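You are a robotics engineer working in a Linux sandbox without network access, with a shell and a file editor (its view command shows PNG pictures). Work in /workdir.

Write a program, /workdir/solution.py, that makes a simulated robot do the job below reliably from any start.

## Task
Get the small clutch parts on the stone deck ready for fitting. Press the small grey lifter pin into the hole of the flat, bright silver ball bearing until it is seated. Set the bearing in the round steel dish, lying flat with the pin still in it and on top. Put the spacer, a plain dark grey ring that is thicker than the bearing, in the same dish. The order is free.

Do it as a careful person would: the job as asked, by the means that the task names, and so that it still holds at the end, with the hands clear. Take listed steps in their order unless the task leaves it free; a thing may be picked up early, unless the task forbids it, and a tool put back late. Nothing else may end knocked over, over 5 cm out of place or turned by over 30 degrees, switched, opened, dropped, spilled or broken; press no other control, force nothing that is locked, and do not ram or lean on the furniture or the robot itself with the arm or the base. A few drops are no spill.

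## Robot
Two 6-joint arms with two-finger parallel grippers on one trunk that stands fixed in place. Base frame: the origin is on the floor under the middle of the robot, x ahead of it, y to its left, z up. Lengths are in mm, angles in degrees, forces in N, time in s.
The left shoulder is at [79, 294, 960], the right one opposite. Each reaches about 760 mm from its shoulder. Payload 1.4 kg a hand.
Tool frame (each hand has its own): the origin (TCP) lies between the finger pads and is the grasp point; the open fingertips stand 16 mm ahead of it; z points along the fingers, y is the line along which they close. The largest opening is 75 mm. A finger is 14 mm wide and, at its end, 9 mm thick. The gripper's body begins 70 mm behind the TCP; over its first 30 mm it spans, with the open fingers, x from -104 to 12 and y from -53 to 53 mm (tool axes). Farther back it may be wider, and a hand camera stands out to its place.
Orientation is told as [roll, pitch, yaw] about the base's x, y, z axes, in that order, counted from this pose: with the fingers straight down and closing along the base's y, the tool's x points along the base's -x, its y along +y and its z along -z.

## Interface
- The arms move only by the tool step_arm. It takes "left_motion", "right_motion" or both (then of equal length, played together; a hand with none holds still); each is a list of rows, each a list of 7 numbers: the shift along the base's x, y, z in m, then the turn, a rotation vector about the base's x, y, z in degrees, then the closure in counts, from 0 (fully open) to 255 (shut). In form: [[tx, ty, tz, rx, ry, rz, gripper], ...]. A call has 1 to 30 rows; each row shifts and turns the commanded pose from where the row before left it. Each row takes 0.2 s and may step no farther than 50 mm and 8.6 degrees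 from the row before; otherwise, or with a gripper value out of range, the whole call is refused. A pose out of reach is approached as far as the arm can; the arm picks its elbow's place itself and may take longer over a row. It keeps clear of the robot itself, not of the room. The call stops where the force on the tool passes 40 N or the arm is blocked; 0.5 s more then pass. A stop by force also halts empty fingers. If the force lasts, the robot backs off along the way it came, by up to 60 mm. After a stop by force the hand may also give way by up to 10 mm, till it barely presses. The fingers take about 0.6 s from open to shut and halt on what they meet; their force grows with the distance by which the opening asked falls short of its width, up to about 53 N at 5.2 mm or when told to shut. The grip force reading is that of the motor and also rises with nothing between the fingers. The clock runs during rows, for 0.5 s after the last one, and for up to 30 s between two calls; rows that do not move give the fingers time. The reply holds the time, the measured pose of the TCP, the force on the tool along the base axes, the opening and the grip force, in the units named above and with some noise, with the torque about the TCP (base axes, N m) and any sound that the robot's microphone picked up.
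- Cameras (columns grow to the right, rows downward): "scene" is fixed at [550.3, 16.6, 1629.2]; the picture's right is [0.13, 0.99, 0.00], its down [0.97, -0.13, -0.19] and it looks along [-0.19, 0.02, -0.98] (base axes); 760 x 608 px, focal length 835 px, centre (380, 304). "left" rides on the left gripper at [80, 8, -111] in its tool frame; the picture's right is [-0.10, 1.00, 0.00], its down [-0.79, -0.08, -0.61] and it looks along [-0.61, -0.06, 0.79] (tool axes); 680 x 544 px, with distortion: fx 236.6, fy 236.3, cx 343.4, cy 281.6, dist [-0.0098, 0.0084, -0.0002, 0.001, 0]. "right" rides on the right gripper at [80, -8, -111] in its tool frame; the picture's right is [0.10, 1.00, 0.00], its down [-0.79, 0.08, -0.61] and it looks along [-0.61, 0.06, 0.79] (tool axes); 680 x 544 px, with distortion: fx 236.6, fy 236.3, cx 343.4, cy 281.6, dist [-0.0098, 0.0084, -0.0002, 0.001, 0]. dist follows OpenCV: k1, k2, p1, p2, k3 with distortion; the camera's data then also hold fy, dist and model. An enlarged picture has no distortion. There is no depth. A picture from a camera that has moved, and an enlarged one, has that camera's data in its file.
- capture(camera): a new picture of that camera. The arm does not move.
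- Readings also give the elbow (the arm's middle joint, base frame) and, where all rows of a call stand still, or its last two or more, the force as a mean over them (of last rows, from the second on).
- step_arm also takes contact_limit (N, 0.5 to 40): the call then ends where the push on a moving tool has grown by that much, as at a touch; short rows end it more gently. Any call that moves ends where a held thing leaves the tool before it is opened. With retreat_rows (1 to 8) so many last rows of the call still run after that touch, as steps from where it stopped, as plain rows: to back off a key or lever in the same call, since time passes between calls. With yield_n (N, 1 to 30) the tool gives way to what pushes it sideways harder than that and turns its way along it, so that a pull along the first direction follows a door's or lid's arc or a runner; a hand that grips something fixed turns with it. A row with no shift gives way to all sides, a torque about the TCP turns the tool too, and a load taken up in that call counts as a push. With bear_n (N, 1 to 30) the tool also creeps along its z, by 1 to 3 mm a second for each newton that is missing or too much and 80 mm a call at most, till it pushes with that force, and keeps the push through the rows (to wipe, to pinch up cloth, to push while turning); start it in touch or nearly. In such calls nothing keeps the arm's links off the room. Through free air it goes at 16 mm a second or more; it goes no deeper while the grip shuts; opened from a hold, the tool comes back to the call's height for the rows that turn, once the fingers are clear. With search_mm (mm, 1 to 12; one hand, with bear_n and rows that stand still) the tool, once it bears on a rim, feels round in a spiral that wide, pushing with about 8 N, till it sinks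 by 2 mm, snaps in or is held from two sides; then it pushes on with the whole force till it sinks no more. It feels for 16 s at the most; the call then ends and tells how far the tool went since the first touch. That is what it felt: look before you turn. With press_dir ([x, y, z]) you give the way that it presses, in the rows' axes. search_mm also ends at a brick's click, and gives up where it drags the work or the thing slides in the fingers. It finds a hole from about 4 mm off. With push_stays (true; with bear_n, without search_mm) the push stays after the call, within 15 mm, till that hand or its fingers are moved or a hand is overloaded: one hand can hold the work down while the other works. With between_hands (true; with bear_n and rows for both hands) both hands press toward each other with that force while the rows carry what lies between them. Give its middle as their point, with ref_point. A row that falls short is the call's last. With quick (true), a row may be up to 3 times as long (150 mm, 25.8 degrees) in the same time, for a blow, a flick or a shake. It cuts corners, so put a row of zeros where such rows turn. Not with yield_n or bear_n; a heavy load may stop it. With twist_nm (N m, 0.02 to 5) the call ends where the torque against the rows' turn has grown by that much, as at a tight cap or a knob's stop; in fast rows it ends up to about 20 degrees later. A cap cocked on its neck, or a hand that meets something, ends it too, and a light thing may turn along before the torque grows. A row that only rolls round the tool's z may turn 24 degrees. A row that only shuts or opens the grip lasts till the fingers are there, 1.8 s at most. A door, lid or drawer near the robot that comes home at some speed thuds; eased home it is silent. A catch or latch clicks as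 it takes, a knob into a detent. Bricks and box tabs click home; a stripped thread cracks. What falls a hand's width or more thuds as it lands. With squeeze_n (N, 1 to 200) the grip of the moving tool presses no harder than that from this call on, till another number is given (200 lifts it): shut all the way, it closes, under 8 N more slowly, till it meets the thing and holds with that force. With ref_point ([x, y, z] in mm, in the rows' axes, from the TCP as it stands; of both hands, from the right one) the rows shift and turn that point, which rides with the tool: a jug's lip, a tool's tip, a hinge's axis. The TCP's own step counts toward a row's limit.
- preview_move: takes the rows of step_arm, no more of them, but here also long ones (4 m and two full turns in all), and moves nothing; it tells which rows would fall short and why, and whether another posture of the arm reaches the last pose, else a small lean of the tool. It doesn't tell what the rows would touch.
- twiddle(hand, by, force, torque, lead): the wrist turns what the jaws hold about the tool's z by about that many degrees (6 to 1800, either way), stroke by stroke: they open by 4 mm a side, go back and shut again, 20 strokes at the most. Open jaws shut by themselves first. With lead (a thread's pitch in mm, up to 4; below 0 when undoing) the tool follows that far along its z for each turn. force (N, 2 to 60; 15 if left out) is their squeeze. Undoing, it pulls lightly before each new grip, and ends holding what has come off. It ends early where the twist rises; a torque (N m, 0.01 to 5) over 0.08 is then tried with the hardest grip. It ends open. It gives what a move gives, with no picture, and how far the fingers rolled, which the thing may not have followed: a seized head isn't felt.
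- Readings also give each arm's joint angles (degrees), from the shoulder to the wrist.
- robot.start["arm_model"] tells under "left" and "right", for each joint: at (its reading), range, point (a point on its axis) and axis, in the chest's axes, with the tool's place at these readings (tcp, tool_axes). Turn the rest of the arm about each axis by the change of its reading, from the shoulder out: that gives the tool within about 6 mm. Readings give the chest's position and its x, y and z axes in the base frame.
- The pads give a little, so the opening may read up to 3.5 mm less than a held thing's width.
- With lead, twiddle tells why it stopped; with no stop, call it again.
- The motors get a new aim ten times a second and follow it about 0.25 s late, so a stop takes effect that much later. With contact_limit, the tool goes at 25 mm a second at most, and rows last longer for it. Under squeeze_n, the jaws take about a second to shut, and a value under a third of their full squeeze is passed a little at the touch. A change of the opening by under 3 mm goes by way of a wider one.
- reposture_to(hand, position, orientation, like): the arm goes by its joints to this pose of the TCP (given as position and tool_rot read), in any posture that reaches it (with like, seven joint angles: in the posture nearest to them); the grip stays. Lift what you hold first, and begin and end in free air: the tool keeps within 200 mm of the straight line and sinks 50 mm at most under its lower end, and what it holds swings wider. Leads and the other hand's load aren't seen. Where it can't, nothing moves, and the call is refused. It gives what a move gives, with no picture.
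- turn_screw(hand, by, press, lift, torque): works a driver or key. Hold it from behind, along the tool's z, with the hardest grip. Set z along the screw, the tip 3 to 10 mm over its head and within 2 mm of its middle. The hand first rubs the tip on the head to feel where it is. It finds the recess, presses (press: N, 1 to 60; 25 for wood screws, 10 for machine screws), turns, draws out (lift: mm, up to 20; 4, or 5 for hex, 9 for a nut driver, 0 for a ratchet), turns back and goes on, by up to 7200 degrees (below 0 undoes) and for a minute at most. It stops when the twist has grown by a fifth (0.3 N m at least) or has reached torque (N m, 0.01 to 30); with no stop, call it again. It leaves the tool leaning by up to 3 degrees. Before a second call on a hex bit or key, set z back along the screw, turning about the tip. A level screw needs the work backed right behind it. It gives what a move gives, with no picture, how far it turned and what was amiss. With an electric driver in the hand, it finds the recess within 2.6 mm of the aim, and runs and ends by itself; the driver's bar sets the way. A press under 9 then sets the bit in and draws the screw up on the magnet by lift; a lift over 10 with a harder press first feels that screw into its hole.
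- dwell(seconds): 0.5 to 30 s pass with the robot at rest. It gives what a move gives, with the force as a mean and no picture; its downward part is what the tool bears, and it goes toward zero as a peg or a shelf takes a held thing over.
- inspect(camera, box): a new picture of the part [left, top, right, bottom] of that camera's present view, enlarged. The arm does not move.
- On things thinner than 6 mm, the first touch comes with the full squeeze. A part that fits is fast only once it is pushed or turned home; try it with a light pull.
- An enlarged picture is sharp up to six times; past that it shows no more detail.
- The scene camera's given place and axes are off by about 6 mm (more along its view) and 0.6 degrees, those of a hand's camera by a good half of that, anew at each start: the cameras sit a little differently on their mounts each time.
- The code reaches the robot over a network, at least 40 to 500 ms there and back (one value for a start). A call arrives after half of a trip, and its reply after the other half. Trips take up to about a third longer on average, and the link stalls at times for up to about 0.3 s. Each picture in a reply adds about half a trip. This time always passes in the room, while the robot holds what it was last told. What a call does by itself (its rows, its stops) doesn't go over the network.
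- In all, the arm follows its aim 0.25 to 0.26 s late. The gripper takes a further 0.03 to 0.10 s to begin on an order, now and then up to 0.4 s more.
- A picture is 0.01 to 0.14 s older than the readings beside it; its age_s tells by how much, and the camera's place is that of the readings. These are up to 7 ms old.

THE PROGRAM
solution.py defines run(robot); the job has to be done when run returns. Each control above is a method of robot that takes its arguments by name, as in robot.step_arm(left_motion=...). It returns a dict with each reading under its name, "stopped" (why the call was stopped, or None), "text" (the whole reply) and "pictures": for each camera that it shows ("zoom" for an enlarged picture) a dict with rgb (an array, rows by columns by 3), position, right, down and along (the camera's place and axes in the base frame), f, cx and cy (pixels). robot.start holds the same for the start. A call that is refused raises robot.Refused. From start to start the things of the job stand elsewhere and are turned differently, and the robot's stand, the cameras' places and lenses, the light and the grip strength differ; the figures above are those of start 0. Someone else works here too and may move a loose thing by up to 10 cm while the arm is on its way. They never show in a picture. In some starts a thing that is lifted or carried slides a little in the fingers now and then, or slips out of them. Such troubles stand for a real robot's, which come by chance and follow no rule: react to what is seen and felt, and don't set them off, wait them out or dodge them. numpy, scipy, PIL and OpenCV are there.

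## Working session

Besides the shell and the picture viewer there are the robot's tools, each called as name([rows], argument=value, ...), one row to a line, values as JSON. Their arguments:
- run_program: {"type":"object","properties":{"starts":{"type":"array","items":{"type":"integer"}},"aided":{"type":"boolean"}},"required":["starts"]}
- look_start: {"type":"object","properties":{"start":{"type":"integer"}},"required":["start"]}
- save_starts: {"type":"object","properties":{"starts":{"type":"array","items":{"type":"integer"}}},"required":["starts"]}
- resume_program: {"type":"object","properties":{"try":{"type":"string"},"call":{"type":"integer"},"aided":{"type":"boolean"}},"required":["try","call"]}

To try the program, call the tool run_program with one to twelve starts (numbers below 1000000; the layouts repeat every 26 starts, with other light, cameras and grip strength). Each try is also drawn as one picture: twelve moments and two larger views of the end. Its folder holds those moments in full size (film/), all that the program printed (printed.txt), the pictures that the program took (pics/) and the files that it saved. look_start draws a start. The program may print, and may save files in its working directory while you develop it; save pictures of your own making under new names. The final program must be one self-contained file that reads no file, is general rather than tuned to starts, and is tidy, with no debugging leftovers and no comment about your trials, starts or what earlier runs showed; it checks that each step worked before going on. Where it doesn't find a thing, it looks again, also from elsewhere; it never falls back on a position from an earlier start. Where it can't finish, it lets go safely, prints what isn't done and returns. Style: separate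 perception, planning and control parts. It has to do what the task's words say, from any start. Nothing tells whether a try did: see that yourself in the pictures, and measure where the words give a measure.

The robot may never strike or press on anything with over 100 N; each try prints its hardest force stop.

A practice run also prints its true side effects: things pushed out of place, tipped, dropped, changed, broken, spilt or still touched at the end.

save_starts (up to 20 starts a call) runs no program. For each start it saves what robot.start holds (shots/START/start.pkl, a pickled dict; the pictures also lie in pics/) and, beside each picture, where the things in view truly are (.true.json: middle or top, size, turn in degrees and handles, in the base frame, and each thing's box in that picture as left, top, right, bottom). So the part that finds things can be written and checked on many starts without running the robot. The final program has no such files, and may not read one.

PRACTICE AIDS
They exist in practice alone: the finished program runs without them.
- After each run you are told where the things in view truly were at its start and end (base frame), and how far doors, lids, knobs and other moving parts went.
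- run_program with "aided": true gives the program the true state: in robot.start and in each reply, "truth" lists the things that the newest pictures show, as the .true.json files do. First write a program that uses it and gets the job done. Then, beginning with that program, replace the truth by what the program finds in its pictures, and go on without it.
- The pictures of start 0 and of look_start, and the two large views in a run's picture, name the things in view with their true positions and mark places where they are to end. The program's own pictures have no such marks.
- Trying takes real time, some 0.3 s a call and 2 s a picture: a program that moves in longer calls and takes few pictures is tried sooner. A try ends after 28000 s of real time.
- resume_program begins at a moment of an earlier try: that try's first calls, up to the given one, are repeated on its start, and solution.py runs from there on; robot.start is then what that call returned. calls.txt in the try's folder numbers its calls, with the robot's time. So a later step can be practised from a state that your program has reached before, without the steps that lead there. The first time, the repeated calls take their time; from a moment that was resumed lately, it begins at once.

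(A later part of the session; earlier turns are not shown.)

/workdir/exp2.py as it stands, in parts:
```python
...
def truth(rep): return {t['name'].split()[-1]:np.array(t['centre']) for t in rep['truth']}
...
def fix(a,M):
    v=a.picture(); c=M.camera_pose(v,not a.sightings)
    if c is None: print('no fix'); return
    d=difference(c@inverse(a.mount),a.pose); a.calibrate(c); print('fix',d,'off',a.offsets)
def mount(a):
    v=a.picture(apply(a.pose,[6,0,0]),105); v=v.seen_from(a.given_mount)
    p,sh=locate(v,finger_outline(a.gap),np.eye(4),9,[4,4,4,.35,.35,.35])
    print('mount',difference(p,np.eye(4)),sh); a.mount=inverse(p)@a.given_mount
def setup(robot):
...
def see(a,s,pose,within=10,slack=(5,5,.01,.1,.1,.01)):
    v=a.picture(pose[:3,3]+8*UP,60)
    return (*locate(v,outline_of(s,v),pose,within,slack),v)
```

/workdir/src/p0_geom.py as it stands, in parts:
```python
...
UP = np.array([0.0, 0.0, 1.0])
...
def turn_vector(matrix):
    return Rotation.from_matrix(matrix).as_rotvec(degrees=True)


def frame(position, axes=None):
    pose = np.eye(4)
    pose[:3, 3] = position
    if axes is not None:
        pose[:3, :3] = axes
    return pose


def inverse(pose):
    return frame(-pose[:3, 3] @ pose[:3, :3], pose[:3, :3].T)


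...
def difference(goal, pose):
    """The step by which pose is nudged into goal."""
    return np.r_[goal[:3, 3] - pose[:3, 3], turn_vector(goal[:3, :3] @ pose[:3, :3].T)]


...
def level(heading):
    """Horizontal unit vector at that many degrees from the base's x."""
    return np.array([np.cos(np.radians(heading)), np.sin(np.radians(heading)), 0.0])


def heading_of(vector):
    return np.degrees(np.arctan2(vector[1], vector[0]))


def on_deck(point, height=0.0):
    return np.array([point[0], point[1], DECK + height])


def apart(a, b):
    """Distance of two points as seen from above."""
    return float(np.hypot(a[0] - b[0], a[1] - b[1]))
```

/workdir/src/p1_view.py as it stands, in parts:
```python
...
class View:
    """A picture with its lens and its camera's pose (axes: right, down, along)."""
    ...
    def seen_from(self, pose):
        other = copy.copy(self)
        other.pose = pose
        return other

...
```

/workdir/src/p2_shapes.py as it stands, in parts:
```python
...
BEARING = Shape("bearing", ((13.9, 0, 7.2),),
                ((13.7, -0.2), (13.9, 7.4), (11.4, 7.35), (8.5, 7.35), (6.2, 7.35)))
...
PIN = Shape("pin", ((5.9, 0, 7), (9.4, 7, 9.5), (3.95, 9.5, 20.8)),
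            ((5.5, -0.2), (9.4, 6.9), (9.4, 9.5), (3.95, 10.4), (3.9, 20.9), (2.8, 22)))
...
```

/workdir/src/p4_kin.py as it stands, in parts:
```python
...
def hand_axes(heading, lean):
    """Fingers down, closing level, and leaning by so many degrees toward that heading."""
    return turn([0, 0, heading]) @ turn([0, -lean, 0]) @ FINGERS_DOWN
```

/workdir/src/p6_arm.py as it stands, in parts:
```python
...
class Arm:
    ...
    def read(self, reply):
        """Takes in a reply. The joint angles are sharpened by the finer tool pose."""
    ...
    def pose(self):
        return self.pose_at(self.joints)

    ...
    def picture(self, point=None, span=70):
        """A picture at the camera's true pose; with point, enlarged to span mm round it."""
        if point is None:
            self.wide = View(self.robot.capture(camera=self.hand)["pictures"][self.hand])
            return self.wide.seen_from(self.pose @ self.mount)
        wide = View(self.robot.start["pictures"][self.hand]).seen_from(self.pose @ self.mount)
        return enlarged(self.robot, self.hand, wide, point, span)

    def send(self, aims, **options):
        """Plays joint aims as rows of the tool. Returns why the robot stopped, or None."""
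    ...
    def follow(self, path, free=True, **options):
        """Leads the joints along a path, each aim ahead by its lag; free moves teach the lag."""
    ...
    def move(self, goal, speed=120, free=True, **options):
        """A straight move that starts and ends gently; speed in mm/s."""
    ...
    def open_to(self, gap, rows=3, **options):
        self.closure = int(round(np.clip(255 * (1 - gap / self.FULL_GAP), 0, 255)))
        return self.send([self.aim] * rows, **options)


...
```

```bash
cd /workdir && cat src/p2_shapes.py src/p4_kin.py
```

```text
# ======================================================================================
# Perception: the parts and the fingers, found by their edges
# ======================================================================================

@dataclass(frozen=True)
class Shape:
    """A turned part, standing on its foot with its axis along z."""

    name: str
    solids: tuple    # cylinders (radius, bottom, top) that hide what is behind them
    rims: tuple      # circular edges (radius, height)

    @property
    def radius(self):
        return max(radius for radius, _ in self.rims + tuple(s[:2] for s in self.solids))

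    @property
    def height(self):
        return max(height for _, height in self.rims)

    def hides(self, points, eye):
        """Which points lie behind the part; all in the part's own frame."""
        rays = eye - points
        a = np.maximum((rays[:, :2] ** 2).sum(axis=1), 1e-9)
        b = (points[:, :2] * rays[:, :2]).sum(axis=1)
        rise = np.where(np.abs(rays[:, 2]) < 1e-6, 1e-6, rays[:, 2])
        hidden = np.zeros(len(points), bool)
        for radius, bottom, top in self.solids:
            root = b * b - a * ((points[:, :2] ** 2).sum(axis=1) - (radius - 0.15) ** 2)
            half = np.sqrt(np.maximum(root, 0))
            slab = np.sort([(bottom + 0.15 - points[:, 2]) / rise,
                            (top - 0.15 - points[:, 2]) / rise], axis=0)
            enter = np.maximum.reduce([(-b - half) / a, slab[0], np.zeros(len(points))])
            hidden |= (root > 0) & (np.minimum((half - b) / a, slab[1]) > enter)
        return hidden

    def outline(self, eye):
        """Points on the edges that show from eye, and the edges' directions there."""
        spacing = self.radius / 14
        points, along = [], []
        for radius, height in self.rims:
            a = np.linspace(0, 2 * np.pi, int(2 * np.pi * radius / spacing), endpoint=False)
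            points.append(np.c_[radius * np.cos(a), radius * np.sin(a), np.full(len(a), height)])
            along.append(np.c_[-np.sin(a), np.cos(a), np.zeros(len(a))])
        off_axis = np.hypot(eye[0], eye[1])
        step = spacing * np.linalg.norm(eye) / max(off_axis, 1e-3)
        for radius, bottom, top in self.solids:
            heights = np.arange(bottom + 0.5 + step / 2, top - 0.5, step)
            for side in (-1, 1) if off_axis > 2 * radius else ():
                graze = level(heading_of(eye) + side * np.degrees(np.arccos(radius / off_axis)))
                points.append(radius * graze + heights[:, None] * UP)
                along.append(np.tile(UP, (len(heights), 1)))
        points, along = np.vstack(points), np.vstack(along)
        shown = ~self.hides(points, eye)
        return points[shown], along[shown]


BEARING = Shape("bearing", ((13.9, 0, 7.2),),
                ((13.7, -0.2), (13.9, 7.4), (11.4, 7.35), (8.5, 7.35), (6.2, 7.35)))
SPACER = Shape("spacer", ((14.9, 0, 13.2),),
               ((14.6, -0.3), (14.9, 13.4), (14.3, 14), (9.0, 14), (8.35, 13.4)))
PIN = Shape("pin", ((5.9, 0, 7), (9.4, 7, 9.5), (3.95, 9.5, 20.8)),
            ((5.5, -0.2), (9.4, 6.9), (9.4, 9.5), (3.95, 10.4), (3.9, 20.9), (2.8, 22)))


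def edge_pixels(view, pose, points, along):
    """Where edge points of a thing at that pose fall in the picture, and the edges' normals."""
    pixels = view.pixels(apply(pose, points))
    ahead = unit(view.pixels(apply(pose, points + 0.05 * along)) - pixels + 1e-9)
    return pixels, np.c_[-ahead[:, 1], ahead[:, 0]]


def nearest_edges(shade, pixels, normals, reach):
    """For each pixel: how far along its normal a clear edge lies, and that edge's contrast."""
    steps = np.arange(-reach - 1.5, reach + 1.6, 0.5)
    line = pixels[:, None] + steps[:, None] * normals[:, None]
    sideways = normals[:, None, ::-1] * [1, -1]
    profile = sum(sample(shade, line + k * sideways) for k in (-1.5, 0, 1.5)) / 3
    slope = np.linalg.norm(profile[:, 2:] - profile[:, :-2], axis=2)
    middle, steps = slope[:, 1:-1], steps[2:-2]
    peaks = middle * (middle >= slope[:, :-2]) * (middle > slope[:, 2:])
    best = (np.minimum(peaks, 0.12) * np.exp(-(steps / reach) ** 2 * 1.5)).argmax(axis=1)
    rows = np.arange(len(pixels))
    fine = peak_offset(slope[rows, best], slope[rows, best + 1], slope[rows, best + 2])
    return steps[best] + 0.5 * fine, peaks[rows, best]


def fit_edges(view, outline, pose, slack, reaches=(1.2, 0.8, 0.5, 0.35, 0.3)):
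    """Moves a thing until its edges lie on those of the picture.

    outline(pose) gives the edges in the thing's frame. slack tells how far the pose may be
    off: along x, y, z in mm and about them in degrees. Returns the pose and the share of
    the edges that the picture bears out.
    """
    first, share = pose, 0.0
    scale = view.scale_at(pose[:3, 3])
    shade = blur(view.shade, 0.8)
    for reach in np.maximum(np.array(reaches) * scale, 1.5):
        points, along = outline(pose)
        pixels, normals = edge_pixels(view, pose, points, along)
        inside = view.shows(pixels)
        if inside.sum() < 20:
            return first, 0.0
        points, pixels, normals = points[inside], pixels[inside], normals[inside]
        offsets, contrast = nearest_edges(shade, pixels, normals, reach)
        trust = np.clip((contrast - 0.015) / 0.04, 0, 1)
        slopes = np.column_stack([
            ((view.pixels(apply(nudged(pose, 0.01 * e), points)) - pixels) * normals).sum(axis=1)
            for e in np.eye(6)]) / 0.01
        prior = 1 / np.asarray(slack, float) ** 2
        step = np.zeros(6)
        for _ in range(5):
            misses = offsets - slopes @ step
            weights = trust / (1 + (misses / (0.4 * reach)) ** 2) ** 2 / 8
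            step = np.linalg.solve(slopes.T @ (slopes * weights[:, None]) + np.diag(prior),
                                   slopes.T @ (weights * offsets) + prior * difference(first, pose))
        pose = nudged(pose, step)
        near = np.abs(offsets - slopes @ step) < max(0.2 * scale, 0.8)
        share = float((trust * near).sum() / len(inside))
    return pose, share


def outline_of(shape, view):
    return lambda pose: shape.outline(apply(inverse(pose), view.eye))


def edge_field(view, shrink):
    """The picture's edges as vectors at twice their angle, no longer than one."""
    small = cv2.resize(view.shade, None, fx=shrink, fy=shrink, interpolation=cv2.INTER_AREA)
    dx, dy = (cv2.Scharr(small, cv2.CV_32F, *order) / 32 for order in ((1, 0), (0, 1)))
    field = np.dstack([(dx * dx - dy * dy).sum(axis=2), (2 * dx * dy).sum(axis=2)])
    return field / (np.linalg.norm(field, axis=2, keepdims=True) + 0.06 ** 2)


def search_edges(view, outline, pose, within, count=1, cell=0.5):
    """The best places for a thing within so many mm of pose, as (score, pixel of its origin)."""
    scale = view.scale_at(pose[:3, 3])
    shrink = min(1.0, 1 / (cell * scale))
    field = edge_field(view, shrink)
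    pixels, normals = edge_pixels(view, pose, *outline(pose))
    origin = view.pixels(pose[:3, 3])
    spots = np.round((pixels - origin) * shrink).astype(int)
    half = np.abs(spots).max() + 1
    stamp = np.zeros((2 * half + 1, 2 * half + 1, 2), np.float32)
    doubled = np.c_[normals[:, 0] ** 2 - normals[:, 1] ** 2, 2 * normals[:, 0] * normals[:, 1]]
    np.add.at(stamp, (spots[:, 1] + half, spots[:, 0] + half), doubled / len(spots))
    score = sum(cv2.filter2D(field[..., k], -1, stamp[..., k], borderType=cv2.BORDER_CONSTANT)
                for k in (0, 1))
    grid = (np.dstack(np.indices(score.shape)[::-1]) + 0.5) / shrink - 0.5
    score[np.linalg.norm(grid - origin, axis=2) > within * scale] = -1
    places = []
    for _ in range(count):
        row, column = np.unravel_index(score.argmax(), score.shape)
        places.append((float(score[row, column]), grid[row, column]))
        cv2.circle(score, (int(column), int(row)), int(half * 0.8), -1, -1)
    return places


FINGER_EDGE = np.array([[6.0, 1.2, 15.3], [6.0, 2.44, 15.2], [5.8, 3.0, 14.6],
                        [5.9, 7.6, -11.6], [6.2, 14.8, -29.5]])


def finger_outline(gap):
    """The fingers' outer edges as the hand camera sees them, in the tool frame."""
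    points, along = [], []
    for side in (-1, 1):
        corners = (FINGER_EDGE + [0, gap / 2, 0]) * [1, side, 1]
        for a, b, count in zip(corners, corners[1:], (4, 3, 25, 20)):
            points += [a + (b - a) * (i + 0.5) / count for i in range(count)]
            along += [unit(b - a)] * count
    return lambda pose: (np.array(points), np.array(along))


def locate(view, outline, pose, within, slack):
    """Searches round pose, then fits. Returns the pose and how well it is borne out."""
    _, pixel = search_edges(view, outline, pose, within)[0]
    if slack[2] < slack[0]:
        place = view.point_at(pixel, pose[2, 3])
    else:
        shift = (pixel - view.pixels(pose[:3, 3])) / view.scale_at(pose[:3, 3])
        place = pose[:3, 3] + view.pose[:3, :2] @ shift
    return fit_edges(view, outline, frame(place, pose[:3, :3]), slack)


# ======================================================================================
# Planning: kinematics
# ======================================================================================

class Chain:
    """An arm's six joints, from the model that comes with the start."""

    JOINTS = [0, 1, 3, 4, 5, 6]
    WEIGHTS = np.array([1, 1, 1, 3.5, 3.5, 3.5])

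    def __init__(self, start, hand):
        model = start["arm_model"][hand]
        chest = frame(start["chest position"])
        self.zero = np.array(model["at"])[self.JOINTS]
        self.low, self.high = np.array(model["range"])[self.JOINTS].T
        self.points = apply(chest, model["point"])[self.JOINTS]
        self.axes = unit(np.array(model["axis"])[self.JOINTS])
        tool_axes = Rotation.from_matrix(np.array(model["tool_axes"]).T).as_matrix()
        self.tool = chest @ frame(model["tcp"], tool_axes)
        self.foot = self.points[0]

    def pose_and_slopes(self, joints):
        """The tool's pose, and its step for a degree of each joint."""
        pose, axes, points = np.eye(4), [], []
        for axis, point, angle in zip(self.axes, self.points, joints - self.zero):
            axes.append(pose[:3, :3] @ axis)
            points.append(apply(pose, point))
            rotation = turn(axis * angle)
            pose = pose @ frame(point - rotation @ point, rotation)
        pose = pose @ self.tool
        return pose, np.hstack([np.radians(np.cross(axes, pose[:3, 3] - points)), axes]).T

    def pose(self, joints):
        return self.pose_and_slopes(joints)[0]

    def solve(self, goal, joints, rounds=40):
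        """Joint angles near the given ones for that pose, and by how much they miss it."""
        for _ in range(rounds):
            pose, slopes = self.pose_and_slopes(joints)
            miss = difference(goal, pose) * self.WEIGHTS
            if np.linalg.norm(miss) < 0.005:
                break
            slopes = slopes * self.WEIGHTS[:, None]
            step = np.linalg.solve(slopes.T @ slopes + 0.002 * np.eye(6), slopes.T @ miss)
            joints = np.clip(joints + step * min(1, 12 / np.abs(step).max()), self.low, self.high)
            joints[2] = max(joints[2], 18)
        return joints, np.linalg.norm(miss)


def hand_axes(heading, lean):
    """Fingers down, closing level, and leaning by so many degrees toward that heading."""
    return turn([0, 0, heading]) @ turn([0, -lean, 0]) @ FINGERS_DOWN
```

```bash
cd /workdir && cat src/p6_arm.py exp2.py mk.sh e5.py dbg.py plot.py mont.py
```

```text
# ======================================================================================
# Control: one arm
# ======================================================================================

class Arm:
    """An arm that is moved by its true pose in the deck map's frame.

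    The joints' readings have offsets, which the hand camera measures against the map. The
    joints also stop short of their aim, by a lag that friction sets for each direction.
    """

    FRICTION = np.array([0.2, 0.75, 0.4, 0.35, 0.22, 0.25])
    OFFSET_SPREAD = np.array([1, 1, 1, 3, 3, 3, 6, 6, 3])
    FULL_GAP = 75.0

    def __init__(self, robot, hand):
        self.robot, self.hand = robot, hand
        self.chain = Chain(robot.start, hand)
        self.read(robot.start)
        self.aim = self.joints.copy()
        self.closure = 0
        self.lag_up, self.lag_down = self.FRICTION.copy(), -self.FRICTION
        self.offsets = np.zeros(6)
        self.anchor = np.eye(4)
        self.sightings = []
        self.given_mount = inverse(self.chain.pose(self.joints)) @ View(
            robot.start["pictures"][hand]).pose
        self.mount = self.given_mount
        self.mount_known = False

    def read(self, reply):
        """Takes in a reply. The joint angles are sharpened by the finer tool pose."""
        name = self.hand + "_"
        joints = np.array(reply[name + "joint angles"])[Chain.JOINTS]
        axes = Rotation.from_euler("xyz", reply[name + "tool_rot"], degrees=True).as_matrix()
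        pose, slopes = self.chain.pose_and_slopes(joints)
        miss = difference(frame(reply[name + "position"], axes @ FINGERS_DOWN), pose)
        weights = np.array([0.5, 0.5, 0.5, 1, 1, 1])
        slopes = slopes * weights[:, None]
        self.joints = joints + np.linalg.solve(slopes.T @ slopes + np.eye(6),
                                               slopes.T @ (miss * weights))
        self.gap = reply[name + "finger_gap"]
        self.reply = reply

    def pose_at(self, joints):
        return self.anchor @ self.chain.pose(joints + self.offsets)

    @property
    def pose(self):
        return self.pose_at(self.joints)

    def joints_for(self, goal, near):
        joints, miss = self.chain.solve(inverse(self.anchor) @ goal, near + self.offsets)
        return joints - self.offsets, miss

    def calibrate(self, camera):
        """Fits the joint offsets to all camera poses seen, and the anchor to the newest."""
        self.sightings = self.sightings[-11:] + [(self.joints.copy(), camera)]
        to_tool = inverse(self.mount)

        def misses(x):
            steps = [difference(seen @ to_tool, frame(x[6:]) @ self.chain.pose(joints + x[:6]))
                     / [1, 1, 1, 0.25, 0.25, 0.25] for joints, seen in self.sightings]
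            return np.concatenate(steps + [x / self.OFFSET_SPREAD])

        self.offsets = least_squares(misses, np.r_[self.offsets, 0, 0, 0], max_nfev=6).x[:6]
        self.anchor = camera @ to_tool @ inverse(self.chain.pose(self.joints + self.offsets))

    def picture(self, point=None, span=70):
        """A picture at the camera's true pose; with point, enlarged to span mm round it."""
        if point is None:
            self.wide = View(self.robot.capture(camera=self.hand)["pictures"][self.hand])
            return self.wide.seen_from(self.pose @ self.mount)
        wide = View(self.robot.start["pictures"][self.hand]).seen_from(self.pose @ self.mount)
        return enlarged(self.robot, self.hand, wide, point, span)

    def send(self, aims, **options):
        """Plays joint aims as rows of the tool. Returns why the robot stopped, or None."""
        for first in range(0, len(aims), 30):
            part, rows = aims[first:first + 30], []
            pose = self.chain.pose(self.aim)
            for aim in part:
                step = difference(self.chain.pose(aim), pose)
                pose = nudged(pose, step)
                rows.append([*(step[:3] / 1000).tolist(), *step[3:].tolist(), self.closure])
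            self.read(self.robot.step_arm(**{self.hand + "_motion": rows}, **options))
            self.aim = part[-1].copy()
            if self.reply["stopped"] or "out of reach" in self.reply["text"]:
                self.aim = self.joints.copy()
                return self.reply["stopped"] or "out of reach"
        return None

    def follow(self, path, free=True, **options):
        """Leads the joints along a path, each aim ahead by its lag; free moves teach the lag."""
        path = np.array(path)
        travel = np.diff(np.vstack([self.joints, path]), axis=0)
        total = np.abs(travel).sum(axis=0)
        way = np.sign(travel) * (total > 0.015)
        middle, half = (self.lag_up + self.lag_down) / 2, (self.lag_up - self.lag_down) / 2
        aims = path + middle + half * way
        ready = self.joints + middle + 0.85 * half * way[0]
        lead_in = [self.aim + (ready - self.aim) * share for share in (0.4, 0.8, 1.0)]
        stopped = self.send(lead_in + list(aims) + [aims[-1]], **options)
        if free and not stopped:
            surprise = (aims[-1] - self.joints) - (middle + half * way[-1])
            surprise = np.clip(surprise, -0.8, 0.8) * (way[-1] != 0)
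            both = np.abs(travel).sum() > 12
            self.lag_up += surprise * np.where(way[-1] > 0, 1.0, 0.7 * both)
            self.lag_down += surprise * np.where(way[-1] < 0, 1.0, 0.7 * both)
        return stopped

    def move(self, goal, speed=120, free=True, **options):
        """A straight move that starts and ends gently; speed in mm/s."""
        start = self.pose
        step = difference(goal, start)
        length = max(np.linalg.norm(step[:3]), 5 * np.linalg.norm(step[3:]))
        count = max(4, int(np.ceil(length / (0.2 * speed) * 1.3)))
        path, joints = [], self.joints
        for share in (1 - np.cos(np.pi * np.arange(1, count + 1) / count)) / 2:
            joints, miss = self.joints_for(nudged(start, share * step), joints)
            path.append(joints)
        if miss > 2:
            raise Trouble("a pose is out of the %s arm's reach" % self.hand)
        return self.follow(path, free, **options)

    def open_to(self, gap, rows=3, **options):
        self.closure = int(round(np.clip(255 * (1 - gap / self.FULL_GAP), 0, 255)))
        return self.send([self.aim] * rows, **options)


def enlarged(robot, camera, wide, point, span):
    """An enlarged picture of span mm round a point, at the pose of the camera's wide view."""
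    width = np.clip(span * wide.scale_at(point), wide.size[0] / 6, wide.size[0])
    half = width / 2 * wide.size / wide.size[0]
    middle = np.clip(wide.pixels(point), half, wide.size - half)
    reply = robot.inspect(camera=camera, box=np.r_[middle - half, middle + half].round().tolist())
    return View(reply["pictures"]["zoom"]).seen_from(wide.pose)


import pickle
np.set_printoptions(precision=2,suppress=True,linewidth=170)
def truth(rep): return {t['name'].split()[-1]:np.array(t['centre']) for t in rep['truth']}
def rpose(a,p,lean,dh=0): return frame(p,hand_axes(heading_of(np.array(p)-a.chain.foot)+dh,lean))
def fix(a,M):
    v=a.picture(); c=M.camera_pose(v,not a.sightings)
    if c is None: print('no fix'); return
    d=difference(c@inverse(a.mount),a.pose); a.calibrate(c); print('fix',d,'off',a.offsets)
def mount(a):
    v=a.picture(apply(a.pose,[6,0,0]),105); v=v.seen_from(a.given_mount)
    p,sh=locate(v,finger_outline(a.gap),np.eye(4),9,[4,4,4,.35,.35,.35])
    print('mount',difference(p,np.eye(4)),sh); a.mount=inverse(p)@a.given_mount
def setup(robot):
    R=Arm(robot,'right'); L=Arm(robot,'left')
    R.move(rpose(R,[290,-480,950],15),200); L.move(rpose(L,[290,480,950],15),200)
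    r=robot.capture(camera='scene'); sc=View(r['pictures']['scene']); M=DeckMap(sc)
    T=truth(robot.start); T.update(truth(r)); T.update(truth(robot.capture(camera='right')))
    P={}
    for n,s in (('pin',PIN),('bearing',BEARING),('ring',SPACER)):
        v=enlarged(robot,'scene',sc,on_deck(T[n]),120)
        P[n],sh=locate(v,outline_of(s,v),frame(on_deck(T[n])),25,[5,5,.01,.1,.1,.01]); print(n,P[n][:3,3],sh)
    return R,L,sc,M,P,T
def see(a,s,pose,within=10,slack=(5,5,.01,.1,.1,.01)):
    v=a.picture(pose[:3,3]+8*UP,60)
    return (*locate(v,outline_of(s,v),pose,within,slack),v)
cat src/p0_geom.py src/p1_view.py src/p2_shapes.py src/p4_kin.py src/p6_arm.py exp2.py $1 > solution.py; python3 -c "import solution"
def run(robot):
    R,L,sc,M,P,T=setup(robot); a=R
    b=P['bearing'][:3,3]
    a.open_to(50); a.move(rpose(a,b+[0,0,90],22),150); mount(a); fix(a,M)
    g=rpose(a,b+[0,0,45],22); a.move(g,30); print('err',difference(g,a.pose)); fix(a,M)
    rng=np.random.default_rng(0)
    B,sh,v=see(a,BEARING,P['bearing']); print(B[:3,3],sh)
    for i in range(14):
        d=np.r_[rng.uniform(-1,1,2)*(3 if i%2 else 1),rng.uniform(-4,4)*(i%3==0)]
        g=frame(g[:3,3]+d,g[:3,:3]); out=[]
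        for k in range(3):
            a.move(g,10); e=difference(g,a.pose); out.append(e[:3])
            if np.linalg.norm(e[:3])<.25: break
        B2,sh,v=see(a,BEARING,B,4)
        print(d,'errs',*out,'vis',(B2-B)[:2,3],'lag',a.lag_up,a.lag_down)
def draw(view,outline,pose,size=320,label='',span=None,col=(255,0,0)):
    P,A=outline(pose); u,n=edge_pixels(view,pose,P,A)
    c=(u.max(0)+u.min(0))/2; w=span or (u.max(0)-u.min(0)).max()*1.35
    k=size/w; M=np.array([[k,0,size/2-k*c[0]],[0,k,size/2-k*c[1]]])
    im=cv2.warpAffine(view.rgb,M,(size,size),flags=cv2.INTER_CUBIC); im=np.clip(im*130/max(np.median(im),60),0,255).astype(np.uint8)
    for p in u@M[:,:2].T+M[:,2]: cv2.circle(im,(int(round(p[0]*8)),int(round(p[1]*8))),6,col,-1,cv2.LINE_AA,3)
    cv2.putText(im,label,(3,13),0,0.42,(255,255,0),1)
    return im
def sheet(ims,cols,out='pics/a.png'):
    ims=list(ims)
    while len(ims)%cols: ims.append(ims[0]*0)
    cv2.imwrite(out,np.vstack([np.hstack(ims[i:i+cols]) for i in range(0,len(ims),cols)])[...,::-1])
np.set_printoptions(precision=2,suppress=True,linewidth=170)
import numpy as np,cv2
COL=[(0,0,0),(200,0,0),(0,150,0),(0,0,220),(200,120,0),(160,0,160),(0,160,160)]
def plot(Y,w=600,h=330,title='',lim=None):
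    Y=np.array(Y,float); im=np.full((h,w,3),255,np.uint8); lo,hi=lim or (Y.min(),Y.max()); hi+=1e-9
    for k in range(Y.shape[1]):
        p=np.c_[np.linspace(30,w-10,len(Y)),h-15-(Y[:,k]-lo)/(hi-lo)*(h-35)].astype(np.int32)
        cv2.polylines(im,[p],False,COL[k%7],1,cv2.LINE_AA)
        for q in p: cv2.circle(im,tuple(map(int,q)),2,COL[k%7],-1)
    cv2.putText(im,f'{title} [{lo:.2f},{hi:.2f}]',(5,14),0,.5,(0,0,0),1); return im
def grid(ims,c,out='pics/a.png'):
    while len(ims)%c: ims.append(ims[0]*0)
    cv2.imwrite(out,np.vstack([np.hstack(ims[i:i+c]) for i in range(0,len(ims),c)])[...,::-1])
import sys,cv2,numpy as np
# usage: mont.py out cols width files...
out,cols,w=sys.argv[1],int(sys.argv[2]),int(sys.argv[3])
ims=[]
for f in sys.argv[4:]:
    im=cv2.imread(f); im=cv2.resize(im,(w,int(w*0.8)),interpolation=cv2.INTER_AREA)
    p=f.split('/'); cv2.putText(im,(p[-3][:12] if len(p)>2 else '')+' '+p[-1][:-4],(4,14),0,0.45,(0,255,255),1); ims.append(im)
while len(ims)%cols: ims.append(ims[0]*0)
cv2.imwrite(out,np.vstack([np.hstack(ims[i:i+cols]) for i in range(0,len(ims),cols)]))
```

View /workdir/start0/pics/000_scene.png

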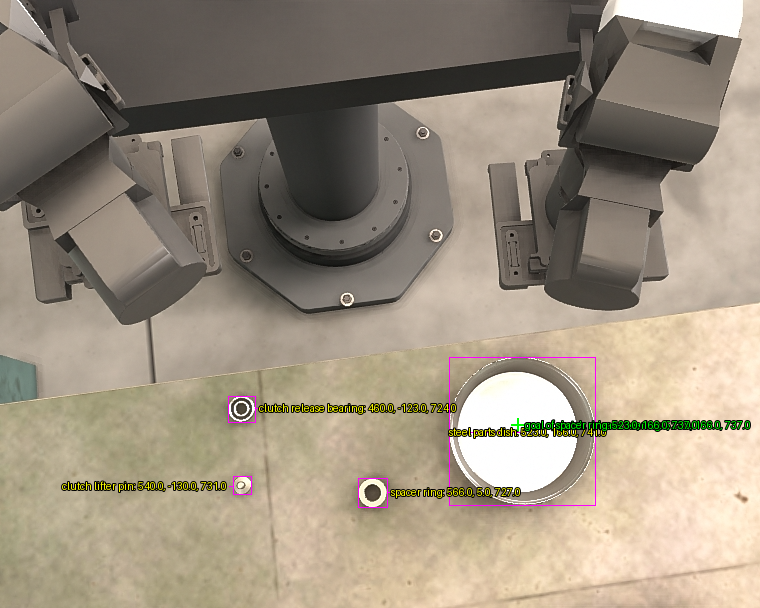

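```bash
cd /workdir && ls runs runs/011_start0 runs/008*/pics | head -80; cat runs/011_start0/calls.txt | head; cat shots/0/pics/*scene*.true.json | head -c 2500; cat tab.py
```

```text
runs:
003_start0
004_start0
004_start1
005_start2
006_start2
007_start2
008_start0
008_start1
008_start11
008_start6
009_start11
010_start0
010_start5
011_start0

runs/008_start0/pics:
000_left.json
000_left.png
000_right.json
000_right.png
000_scene.json
000_scene.png
004_scene.json
004_scene.png
005_right.json
005_right.png
006_zoom.json
006_zoom.png
007_zoom.json
007_zoom.png
008_zoom.json
008_zoom.png
011_right.json
011_right.png
012_zoom.json
012_zoom.png
014_right.json
014_right.png
015_zoom.json
015_zoom.png
018_right.json
018_right.png
019_zoom.json
019_zoom.png
021_right.json
021_right.png
022_zoom.json
022_zoom.png
026_right.json
026_right.png
027_zoom.json
027_zoom.png
030_right.json
030_right.png
031_zoom.json
031_zoom.png
033_right.json
033_right.png
034_zoom.json
034_zoom.png
037_right.json
037_right.png
038_zoom.json
038_zoom.png
042_right.json
042_right.png
043_zoom.json
043_zoom.png
045_right.json
045_right.png
046_zoom.json
046_zoom.png
049_right.json
049_right.png
050_zoom.json
050_zoom.png
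052_right.json
052_right.png
053_zoom.json
1 5.4 s step_arm
2 6.7 s step_arm
3 7.9 s step_arm
4 9.2 s step_arm
5 10.3 s step_arm
6 11.4 s step_arm
7 12.5 s step_arm
8 13.5 s step_arm
9 14.6 s step_arm
10 15.7 s step_arm
{"time_s": 0.0, "things": [{"name": "clutch release bearing", "centre": [460.0, -123.0, 724.0], "size": [28.0, 26.0, 8.0], "yaw": -48.0, "tilt": 0, "foot_top_z": [720.0, 728.0], "box": [228, 396, 255, 422]}, {"name": "steel parts dish", "centre": [523.0, 166.0, 741.0], "size": [150.0, 146.0, 42.0], "yaw": -120.0, "tilt": 0, "foot_top_z": [720.0, 762.0], "box": [449, 357, 595, 505]}, {"name": "spacer ring", "centre": [566.0, 5.0, 727.0], "size": [30.0, 26.0, 14.0], "yaw": -31.0, "tilt": 0, "foot_top_z": [720.0, 734.0], "box": [358, 478, 387, 507]}, {"name": "clutch lifter pin", "centre": [540.0, -130.0, 731.0], "size": [19.0, 19.0, 22.0], "yaw": -90.0, "tilt": 0, "foot_top_z": [720.0, 742.0], "box": [233, 476, 251, 494]}]}import json,pickle,numpy as np
for s in range(28):
    st=pickle.load(open(f'shots/{s}/start.pkl','rb'))
    T={}
    for c in ('left','right','scene'):
        for t in json.load(open(f'shots/{s}/pics/000_{c}.true.json'))['things']:
            if 'size' in t: T.setdefault(t['name'],t)
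    p=st['pictures']['scene']
    print(s,'|'.join(f"{n.split()[-1]} {[int(v) for v in t['centre']]}" for n,t in sorted(T.items())), p['position'].round(), [int(v) for v in st['left_position']],[int(v) for v in st['right_position']], int(st['left_tool_rot'][2]),int(st['right_tool_rot'][2]), set((tuple(t['size']),t['tilt']) for t in T.values()) if s%13==0 else '')
```

```bash
cd /workdir && cat e6.py; ls runs/011_start0; head -c 3000 runs/011_start0/printed.txt
```

```text
def run(robot):
    a=Arm(robot,'right')
    a.move(rpose(a,[500,-150,800],22),100)
    for k in range(3): a.send([a.aim]*2)
    out={}
    for j in range(6):
        st=(.04,.12,.06,.06,.04,.05)[j]; rec=[]
        q0=a.joints.copy(); c0=a.aim.copy()
        for s in [1]*16+[-1]*28+[1]*12:
            a.send([a.aim+s*st*np.eye(6)[j]]); rec.append(np.r_[a.aim[j]-c0[j],a.joints-q0])
        out[j]=np.array(rec)
    pickle.dump(out,open('ramp.pkl','wb'))
calls.txt
film
film.png
pics
printed.txt
ramp.pkl
solution.py
```

View /workdir/pics/a.png

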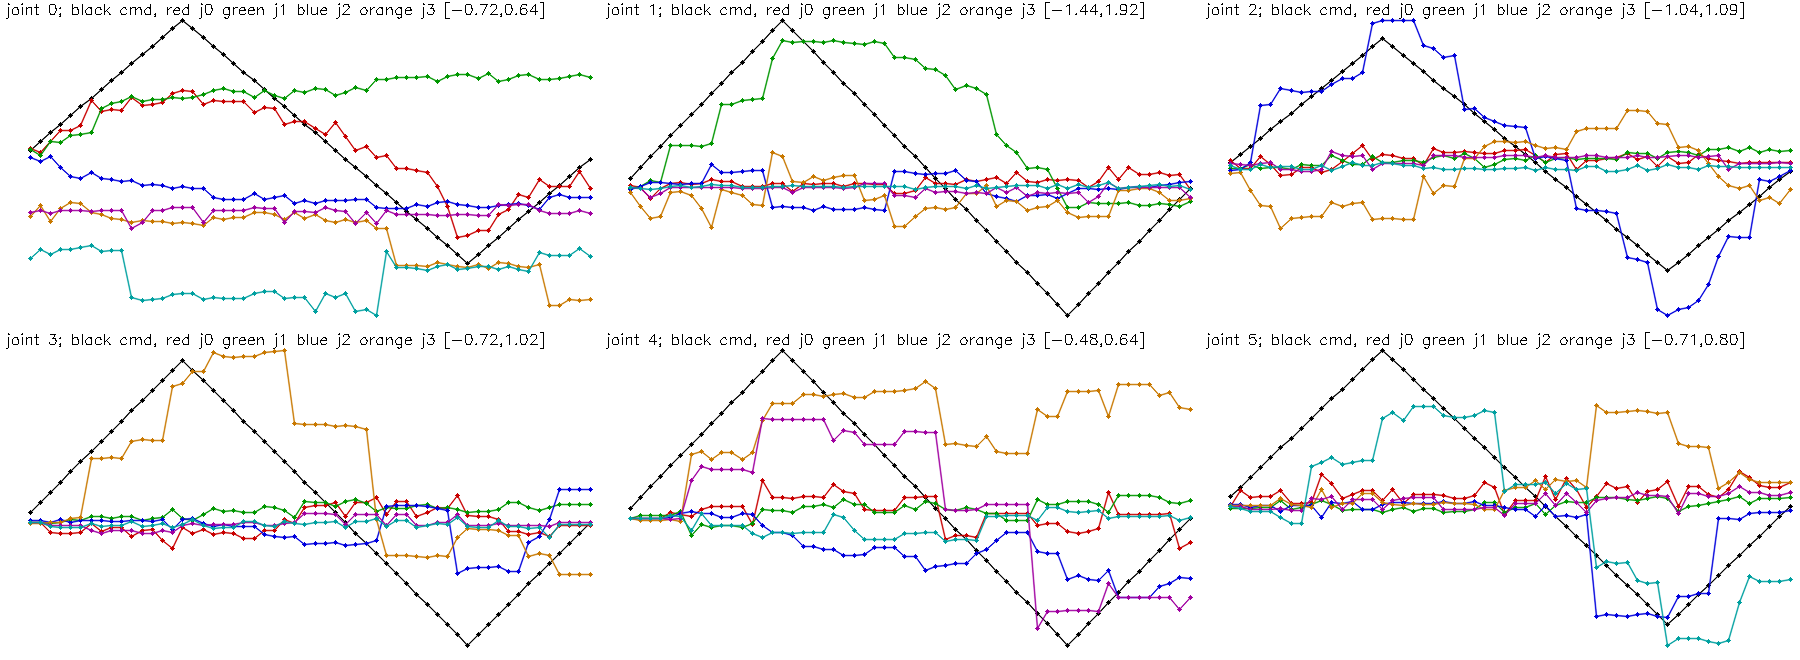

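```bash
cd /workdir && python3 - <<'E'
import re
s=open('src/p6_arm.py').read()
s=s.replace("FRICTION = np.array([0.2, 0.75, 0.4, 0.35, 0.22, 0.25])","FRICTION = np.array([0.15, 0.6, 0.22, 0.12, 0.08, 0.1])")
s=s.replace("        self.lag_up, self.lag_down = self.FRICTION.copy(), -self.FRICTION\n","        self.sag = np.zeros(6)\n")
a=s.index("    def follow("); b=s.index("    def move(")
s=s[:a]+'''    def follow(self, path, free=True, **options):
        """Leads the joints along a path, each aim ahead by its lag; free moves teach the sag."""
        path = np.array(path)
        travel = np.diff(np.vstack([self.joints, path]), axis=0)
        way = np.sign(travel) * np.clip(np.abs(travel).sum(axis=0) / 0.15, 0, 1)
        aims = path + self.sag + self.FRICTION * way
        ready = self.joints + self.sag + self.FRICTION * way[0]
        stopped = self.send([ready] + list(aims) + [aims[-1]], **options)
        if free and not stopped:
            self.sag += 0.5 * np.clip(path[-1] - self.joints, -1.5, 1.5)
        return stopped

'''+s[b:]
s=s.replace('''            self.wide = View(self.robot.capture(camera=self.hand)["pictures"][self.hand])
            return self.wide.seen_from(self.pose @ self.mount)''','''            wide = View(self.robot.capture(camera=self.hand)["pictures"][self.hand])
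            return wide.seen_from(self.pose @ self.mount)''')
open('src/p6_arm.py','w').write(s)
E
cat >> exp2.py <<'E'
CORNER=np.array([6,0,15.5])
def gpose(a,p,lean,back=1.5,dh=0,h=None):
    h=heading_of(np.array(p)-a.chain.foot)+dh if h is None else h
    ax=hand_axes(h,lean); return frame(np.array(p)-back*level(h)-ax@CORNER,ax)
def up(g,z): return frame(g[:3,3]+z*UP,g[:3,:3])
def settle(a,g,tol=1.0,n=5,speed=20):
    for k in range(n):
        a.move(g,speed); e=difference(g,a.pose)
        if np.linalg.norm(e[:3])<tol: break
    print('settle',k+1,e)
def say(a,l=''):
    r=a.reply; print(l,'t',r['t'],'pos',a.pose[:3,3],'F',r[a.hand+'_wrist_force'],'gap',a.gap,r[a.hand+'_finger_force'],'stop',r['stopped'])
def find(robot,a,s,key,sc):
    T=truth(robot.capture(camera=a.hand)); return T.get(key)
def grab_pin(robot,a,M,P,lean=22):
    p=P['pin']; a.open_to(30)
    a.move(gpose(a,p[:3,3]+60*UP,lean),150)
    if not a.mount_known: a.open_to(50); mount(a); a.open_to(30); a.mount_known=True
    fix(a,M)
    t=find(robot,a,PIN,'pin',None)
    if apart(t,p[:3,3])>15: print('pin moved'); p=frame(on_deck(t)); a.move(gpose(a,p[:3,3]+60*UP,lean),60); fix(a,M)
    p,sh,v=see(a,PIN,p,15); print('pin',p[:3,3],sh)
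    settle(a,gpose(a,p[:3,3]+26*UP,lean),1.5); fix(a,M)
    p,sh,v=see(a,PIN,p,6); print('pin',p[:3,3],sh)
    settle(a,gpose(a,p[:3,3]+12*UP,lean),1.2)
    p,sh,v=see(a,PIN,p,6); print('pin',p[:3,3],sh)
    a.open_to(0,6); say(a,'shut')
    p,sh,v=see(a,PIN,p,4,(3,3,.5,2,2,.01)); print('pin shut',p[:3,3],turn_vector(p[:3,:3]),sh)
    held=inverse(a.pose)@p
    a.move(up(a.pose,30),30); say(a,'lifted')
    p,sh,v=see(a,PIN,a.pose@held,4,(1,1,1,2,2,.01)); print('pin lifted',difference(p,a.pose@held),sh)
    return held
E
cat > e7.py <<'E'
def run(robot):
    R,L,sc,M,P,T=setup(robot); a=R
    held=grab_pin(robot,a,M,P)
    b=P['bearing']
    def over(b,z):
        ax=hand_axes(heading_of(b[:3,3]-a.chain.foot),22)
        return frame(b[:3,3]+z*UP-ax@held[:3,3],ax)
    a.move(over(b,40),80); fix(a,M)
    t=find(robot,a,BEARING,'bearing',None)
    if apart(t,b[:3,3])>15: print('moved'); b=frame(on_deck(t)); a.move(over(b,40),60); fix(a,M)
    b,sh,v=see(a,BEARING,b,15); print('bearing',b[:3,3],sh)
    settle(a,over(b,13),1.0); fix(a,M)
    b,sh,v=see(a,BEARING,b,5); print('bearing',b[:3,3],sh)
    settle(a,over(b,11),.8)
    b,sh,v=see(a,BEARING,b,5); print('bearing',b[:3,3],sh,'pin',(a.pose@held)[:3,3])
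    pickle.dump(dict(held=held,b=b,offsets=a.offsets,anchor=a.anchor,mount=a.mount,aim=a.aim,sag=a.sag),open('state.pkl','wb'))
    z=[0,0,0,0,0,0,255]
    r=robot.step_arm(right_motion=[z]*5,bear_n=15,search_mm=4,press_dir=[0,0,-1]); a.read(r); print(r['text']); say(a,'search')
    b,sh,v=see(a,BEARING,b,5); print('bearing',b[:3,3],sh,'pin',(a.pose@held)[:3,3])
    r=robot.step_arm(right_motion=[z]*2); a.read(r); say(a,'rest')
    r=robot.step_arm(right_motion=[[0,0,.005,0,0,0,255]]*6); a.read(r); say(a,'lift'); print(r['text'])
    a.picture(b[:3,3]+20*UP,80)
    print(robot.capture(camera='right')['truth'])
E
sh mk.sh e7.py
```

```text
(no output)
```

run_program(starts=[0], aided=true)

```text
start 0: the program ran to its end; ended at 81 s after 48 calls; force stops 0; side effects: lifter pin is still touched; picture: runs/012_start0/film.png
truly, at the start (base frame, mm): clutch release bearing middle [460.0, -123.0, 724.0], turned -48.0 degrees; steel parts dish middle [523.0, 166.0, 741.0], turned -120.0 degrees; spacer ring middle [566.0, 5.0, 727.0], turned -31.0 degrees; clutch lifter pin middle [540.0, -130.0, 731.0], turned -90.0 degrees
truly, at the end (base frame, mm): clutch release bearing middle [454.0, -126.0, 742.0], turned -49.0 degrees; steel parts dish middle [523.0, 166.0, 741.0], turned -120.0 degrees; spacer ring middle [566.0, 5.0, 727.0], turned -31.0 degrees; clutch lifter pin middle [454.0, -126.0, 750.0], turned -86.0 degrees; low stool middle [764.0, -375.0, 800.0], turned -90.0 degrees; clutch cover middle [870.0, -22.0, 781.0], turned -82.0 degrees
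truly, parts that move: driver chuck turns from 0 (shut) to 360 (open) degrees: 0 at the start, 0 to 0 on the way, 0 at the end
6.2, 9.2, 88.7, 3.6]
right_elbow: [232.0, -223.7, 1162.6]
right joints allow a turn about the tool's z of: [110.0, -120.0]
the right tool went since the first touch: [-0.7, -0.3, -1.4]
chest position: [-0.0, -0.1, 959.9]
chest axes: [[1.0, 0.0, 0.0], [0.0, 1.0, 0.0], [0.0, 0.0, 1.0]]
heard: snap
stopped in row 5 (right hand): it sank and bears again, or is held from two sides; the commanded pose is now the measured one
search t 75.7 pos [ 467.47 -123.43  749.32] F [1.1, 0.7, 1.3] gap 6.5 52.8 stop stopped in row 5 (right hand): it sank and bears again, or is held from two sides; the commanded pose is now the measured one
bearing [ 468.75 -122.73  720.  ] 0.634806752204895 pin [ 469.8  -122.04  720.73]
rest t 77.6 pos [ 467.66 -123.34  749.29] F [1.7, -0.6, 1.8] gap 6.5 53.1 stop None
lift t 79.7 pos [ 462.75 -125.83  767.92] F [-0.3, -0.3, -2.1] gap 6.5 53.0 stop None
t: 79.7
left_position: [288.3, 480.6, 948.8]
left_tool_rot: [0.2, -14.5, 38.4]
left_wrist_force: [-1.1, -0.9, 0.0]
left_torque: [0.01, 0.01, 0.03]
left_finger_gap: 75.4
left_finger_force: 0.1
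left_joint angles: [-38.2, 0.7, 0.0, 110.2, 54.6, 90.3, 0.2]
left_elbow: [78.8, 313.7, 1223.5]
right_position: [452.0, -122.7, 772.9]
right_tool_rot: [2.8, -23.5, 19.6]
right_wrist_force: [-0.3, -0.3, -2.1]
right_torque: [0.03, 0.0, 0.01]
right_finger_gap: 6.5
right_finger_force: 53.0
right_joint angles: [23.5, 37.1, 0.0, 106.0, 13.2, 88.8, 3.6]
right_elbow: [224.7, -229.5, 1169.3]
right joints allow a turn about the tool's z of: [110.0, -120.0]
chest position: [-0.0, -0.1, 959.9]
chest axes: [[1.0, 0.0, 0.0], [0.0, 1.0, 0.0], [0.0, 0.0, 1.0]]
[{'name': 'clutch release bearing', 'centre': [454.0, -126.0, 742.0], 'size': [28.0, 26.0, 8.0], 'yaw': -49.0, 'tilt': 1, 'foot_top_z': [737.0, 746.0]}, {'name': 'steel parts dish', 'centre': [523.0, 166.0, 741.0], 'size': [150.0, 146.0, 42.0], 'yaw': -120.0, 'tilt': 0, 'foot_top_z': [720.0, 762.0]}, {'name': 'spacer ring', 'centre': [566.0, 5.0, 727.0], 'size': [30.0, 26.0, 14.0], 'yaw': -31.0, 'tilt': 0, 'foot_top_z': [720.0, 734.0]}, {'name': 'clutch lifter pin', 'centre': [454.0, -126.0, 750.0], 'size': [19.0, 19.0, 22.0], 'yaw': -86.0, 'tilt': 2, 'foot_top_z': [738.0, 761.0]}, {'name': 'low stool', 'centre': [764.0, -375.0, 800.0], 'size': [270.0, 180.0, 160.0], 'yaw': -90.0, 'tilt': 0, 'foot_top_z': [720.0, 880.0]}, {'name': 'clutch cover', 'centre': [870.0, -22.0, 781.0], 'size': [277.0, 215.0, 121.0], 'yaw': -82.0, 'tilt': 0, 'foot_top_z': [720.0, 841.0]}]
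```

```bash
cd /workdir && head -60 runs/012_start0/printed.txt; ls runs/012_start0/pics | grep png | tr '\n' ' '; python3 mont.py pics/a.png 4 450 $(ls runs/012_start0/pics/*zoom.png | tail -12)
```

```text
pin [ 550.13 -129.94  720.  ] 0.6513327956199646
bearing [ 470.08 -123.11  720.  ] 0.8040814399719238
ring [575.56   5.35 720.  ] 0.9470838904380798
mount [-3.68  2.27 -0.34 -0.26  0.01  0.13] 0.9655665159225464
fix [ 9.52 -2.91 -5.07 -3.41  2.2   2.57] off [ 0.14  0.7  -0.55  2.86  1.47 -3.14]
pin [ 550.24 -129.97  720.  ] 0.7946900725364685
settle 1 [-0.68 -0.2   0.56  0.45 -0.2  -0.56]
fix [ 0.19 -0.52 -0.62 -0.04  0.14 -0.  ] off [ 0.15  0.75 -0.67  3.08  1.48 -3.14]
pin [ 550.17 -129.92  720.  ] 0.766686201095581
settle 5 [ 0.3  -0.06  1.04 -0.03 -0.05 -0.09]
pin [ 550.07 -130.6   720.  ] 0.7765572667121887
shut t 44.3 pos [ 549.18 -130.75  748.53] F [1.6, -0.2, 0.0] gap 6.5 53.4 stop None
pin shut [ 551.89 -129.44  719.97] [ 1.   -1.81 -0.  ] 0.7093372344970703
lifted t 47.6 pos [ 548.75 -130.03  776.96] F [4.4, 1.2, -3.9] gap 6.5 53.6 stop None
pin lifted [-0.45 -0.51 -0.04 -1.2   1.12 -0.  ] 0.7515240907669067
fix [-0.19 -0.79 -0.45  0.04 -0.09 -0.  ] off [ 0.33  0.66 -0.57  3.09  1.54 -2.97]
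bearing [ 470.07 -123.2   720.  ] 0.9405432939529419
settle 4 [-0.15  0.82 -0.19 -0.13  0.03  0.13]
fix [-0.05  1.79  0.73  0.1  -0.11  0.19] off [ 0.17  0.72 -0.68  3.11  1.45 -3.16]
bearing [ 470.   -123.08  720.  ] 0.820332944393158
settle 3 [-0.03 -0.44 -0.11 -0.03  0.05 -0.13]
bearing [ 470.07 -122.93  720.  ] 0.7944271564483643 pin [ 470.05 -122.62  731.12]
t: 75.7
left_position: [288.3, 480.6, 948.8]
left_tool_rot: [0.2, -14.5, 38.4]
left_wrist_force: [-0.3, -0.3, 0.3]
left_mean force: [-0.93, -0.95, -0.19]
left_torque: [-0.02, 0.0, 0.01]
left_finger_gap: 75.4
left_finger_force: 0.0
left_joint angles: [-38.2, 0.7, 0.0, 110.2, 54.6, 90.3, 0.2]
left_elbow: [78.8, 313.7, 1223.5]
right_position: [456.8, -120.3, 754.6]
right_tool_rot: [2.9, -24.4, 19.6]
right_wrist_force: [1.1, 0.7, 1.3]
right_mean force: [-4.36, -1.76, 7.86]
right_torque: [-0.05, 0.05, -0.03]
right_finger_gap: 6.5
right_finger_force: 52.8
right_joint angles: [23.5, 40.1, 0.0, 106.2, 9.2, 88.7, 3.6]
right_elbow: [232.0, -223.7, 1162.6]
right joints allow a turn about the tool's z of: [110.0, -120.0]
the right tool went since the first touch: [-0.7, -0.3, -1.4]
chest position: [-0.0, -0.1, 959.9]
chest axes: [[1.0, 0.0, 0.0], [0.0, 1.0, 0.0], [0.0, 0.0, 1.0]]
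heard: snap
stopped in row 5 (right hand): it sank and bears again, or is held from two sides; the commanded pose is now the measured one
search t 75.7 pos [ 467.47 -123.43  749.32] F [1.1, 0.7, 1.3] gap 6.5 52.8 stop stopped in row 5 (right hand): it sank and bears again, or is held from two sides; the commanded pose is now the measured one
bearing [ 468.75 -122.73  720.  ] 0.634806752204895 pin [ 469.8  -122.04  720.73]
rest t 77.6 pos [ 467.66 -123.34  749.29] F [1.7, -0.6, 1.8] gap 6.5 53.1 stop None
lift t 79.7 pos [ 462.75 -125.83  767.92] F [-0.3, -0.3, -2.1] gap 6.5 53.0 stop None
t: 79.7
left_position: [288.3, 480.6, 948.8]
left_tool_rot: [0.2, -14.5, 38.4]
left_wrist_force: [-1.1, -0.9, 0.0]
left_torque: [0.01, 0.01, 0.03]
left_finger_gap: 75.4
left_finger_force: 0.1
left_joint angles: [-38.2, 0.7, 0.0, 110.2, 54.6, 90.3, 0.2]
left_elbow: [78.8, 313.7, 1223.5]
000_left.png 000_right.png 000_scene.png 004_scene.png 005_right.png 006_zoom.png 007_zoom.png 008_zoom.png 014_zoom.png 016_right.png 017_right.png 019_zoom.png 021_right.png 022_zoom.png 030_zoom.png 033_zoom.png 035_zoom.png 038_right.png 039_right.png 040_zoom.png 047_right.png 048_zoom.png 053_zoom.png 056_zoom.png 059_zoom.png 060_right.png 
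```

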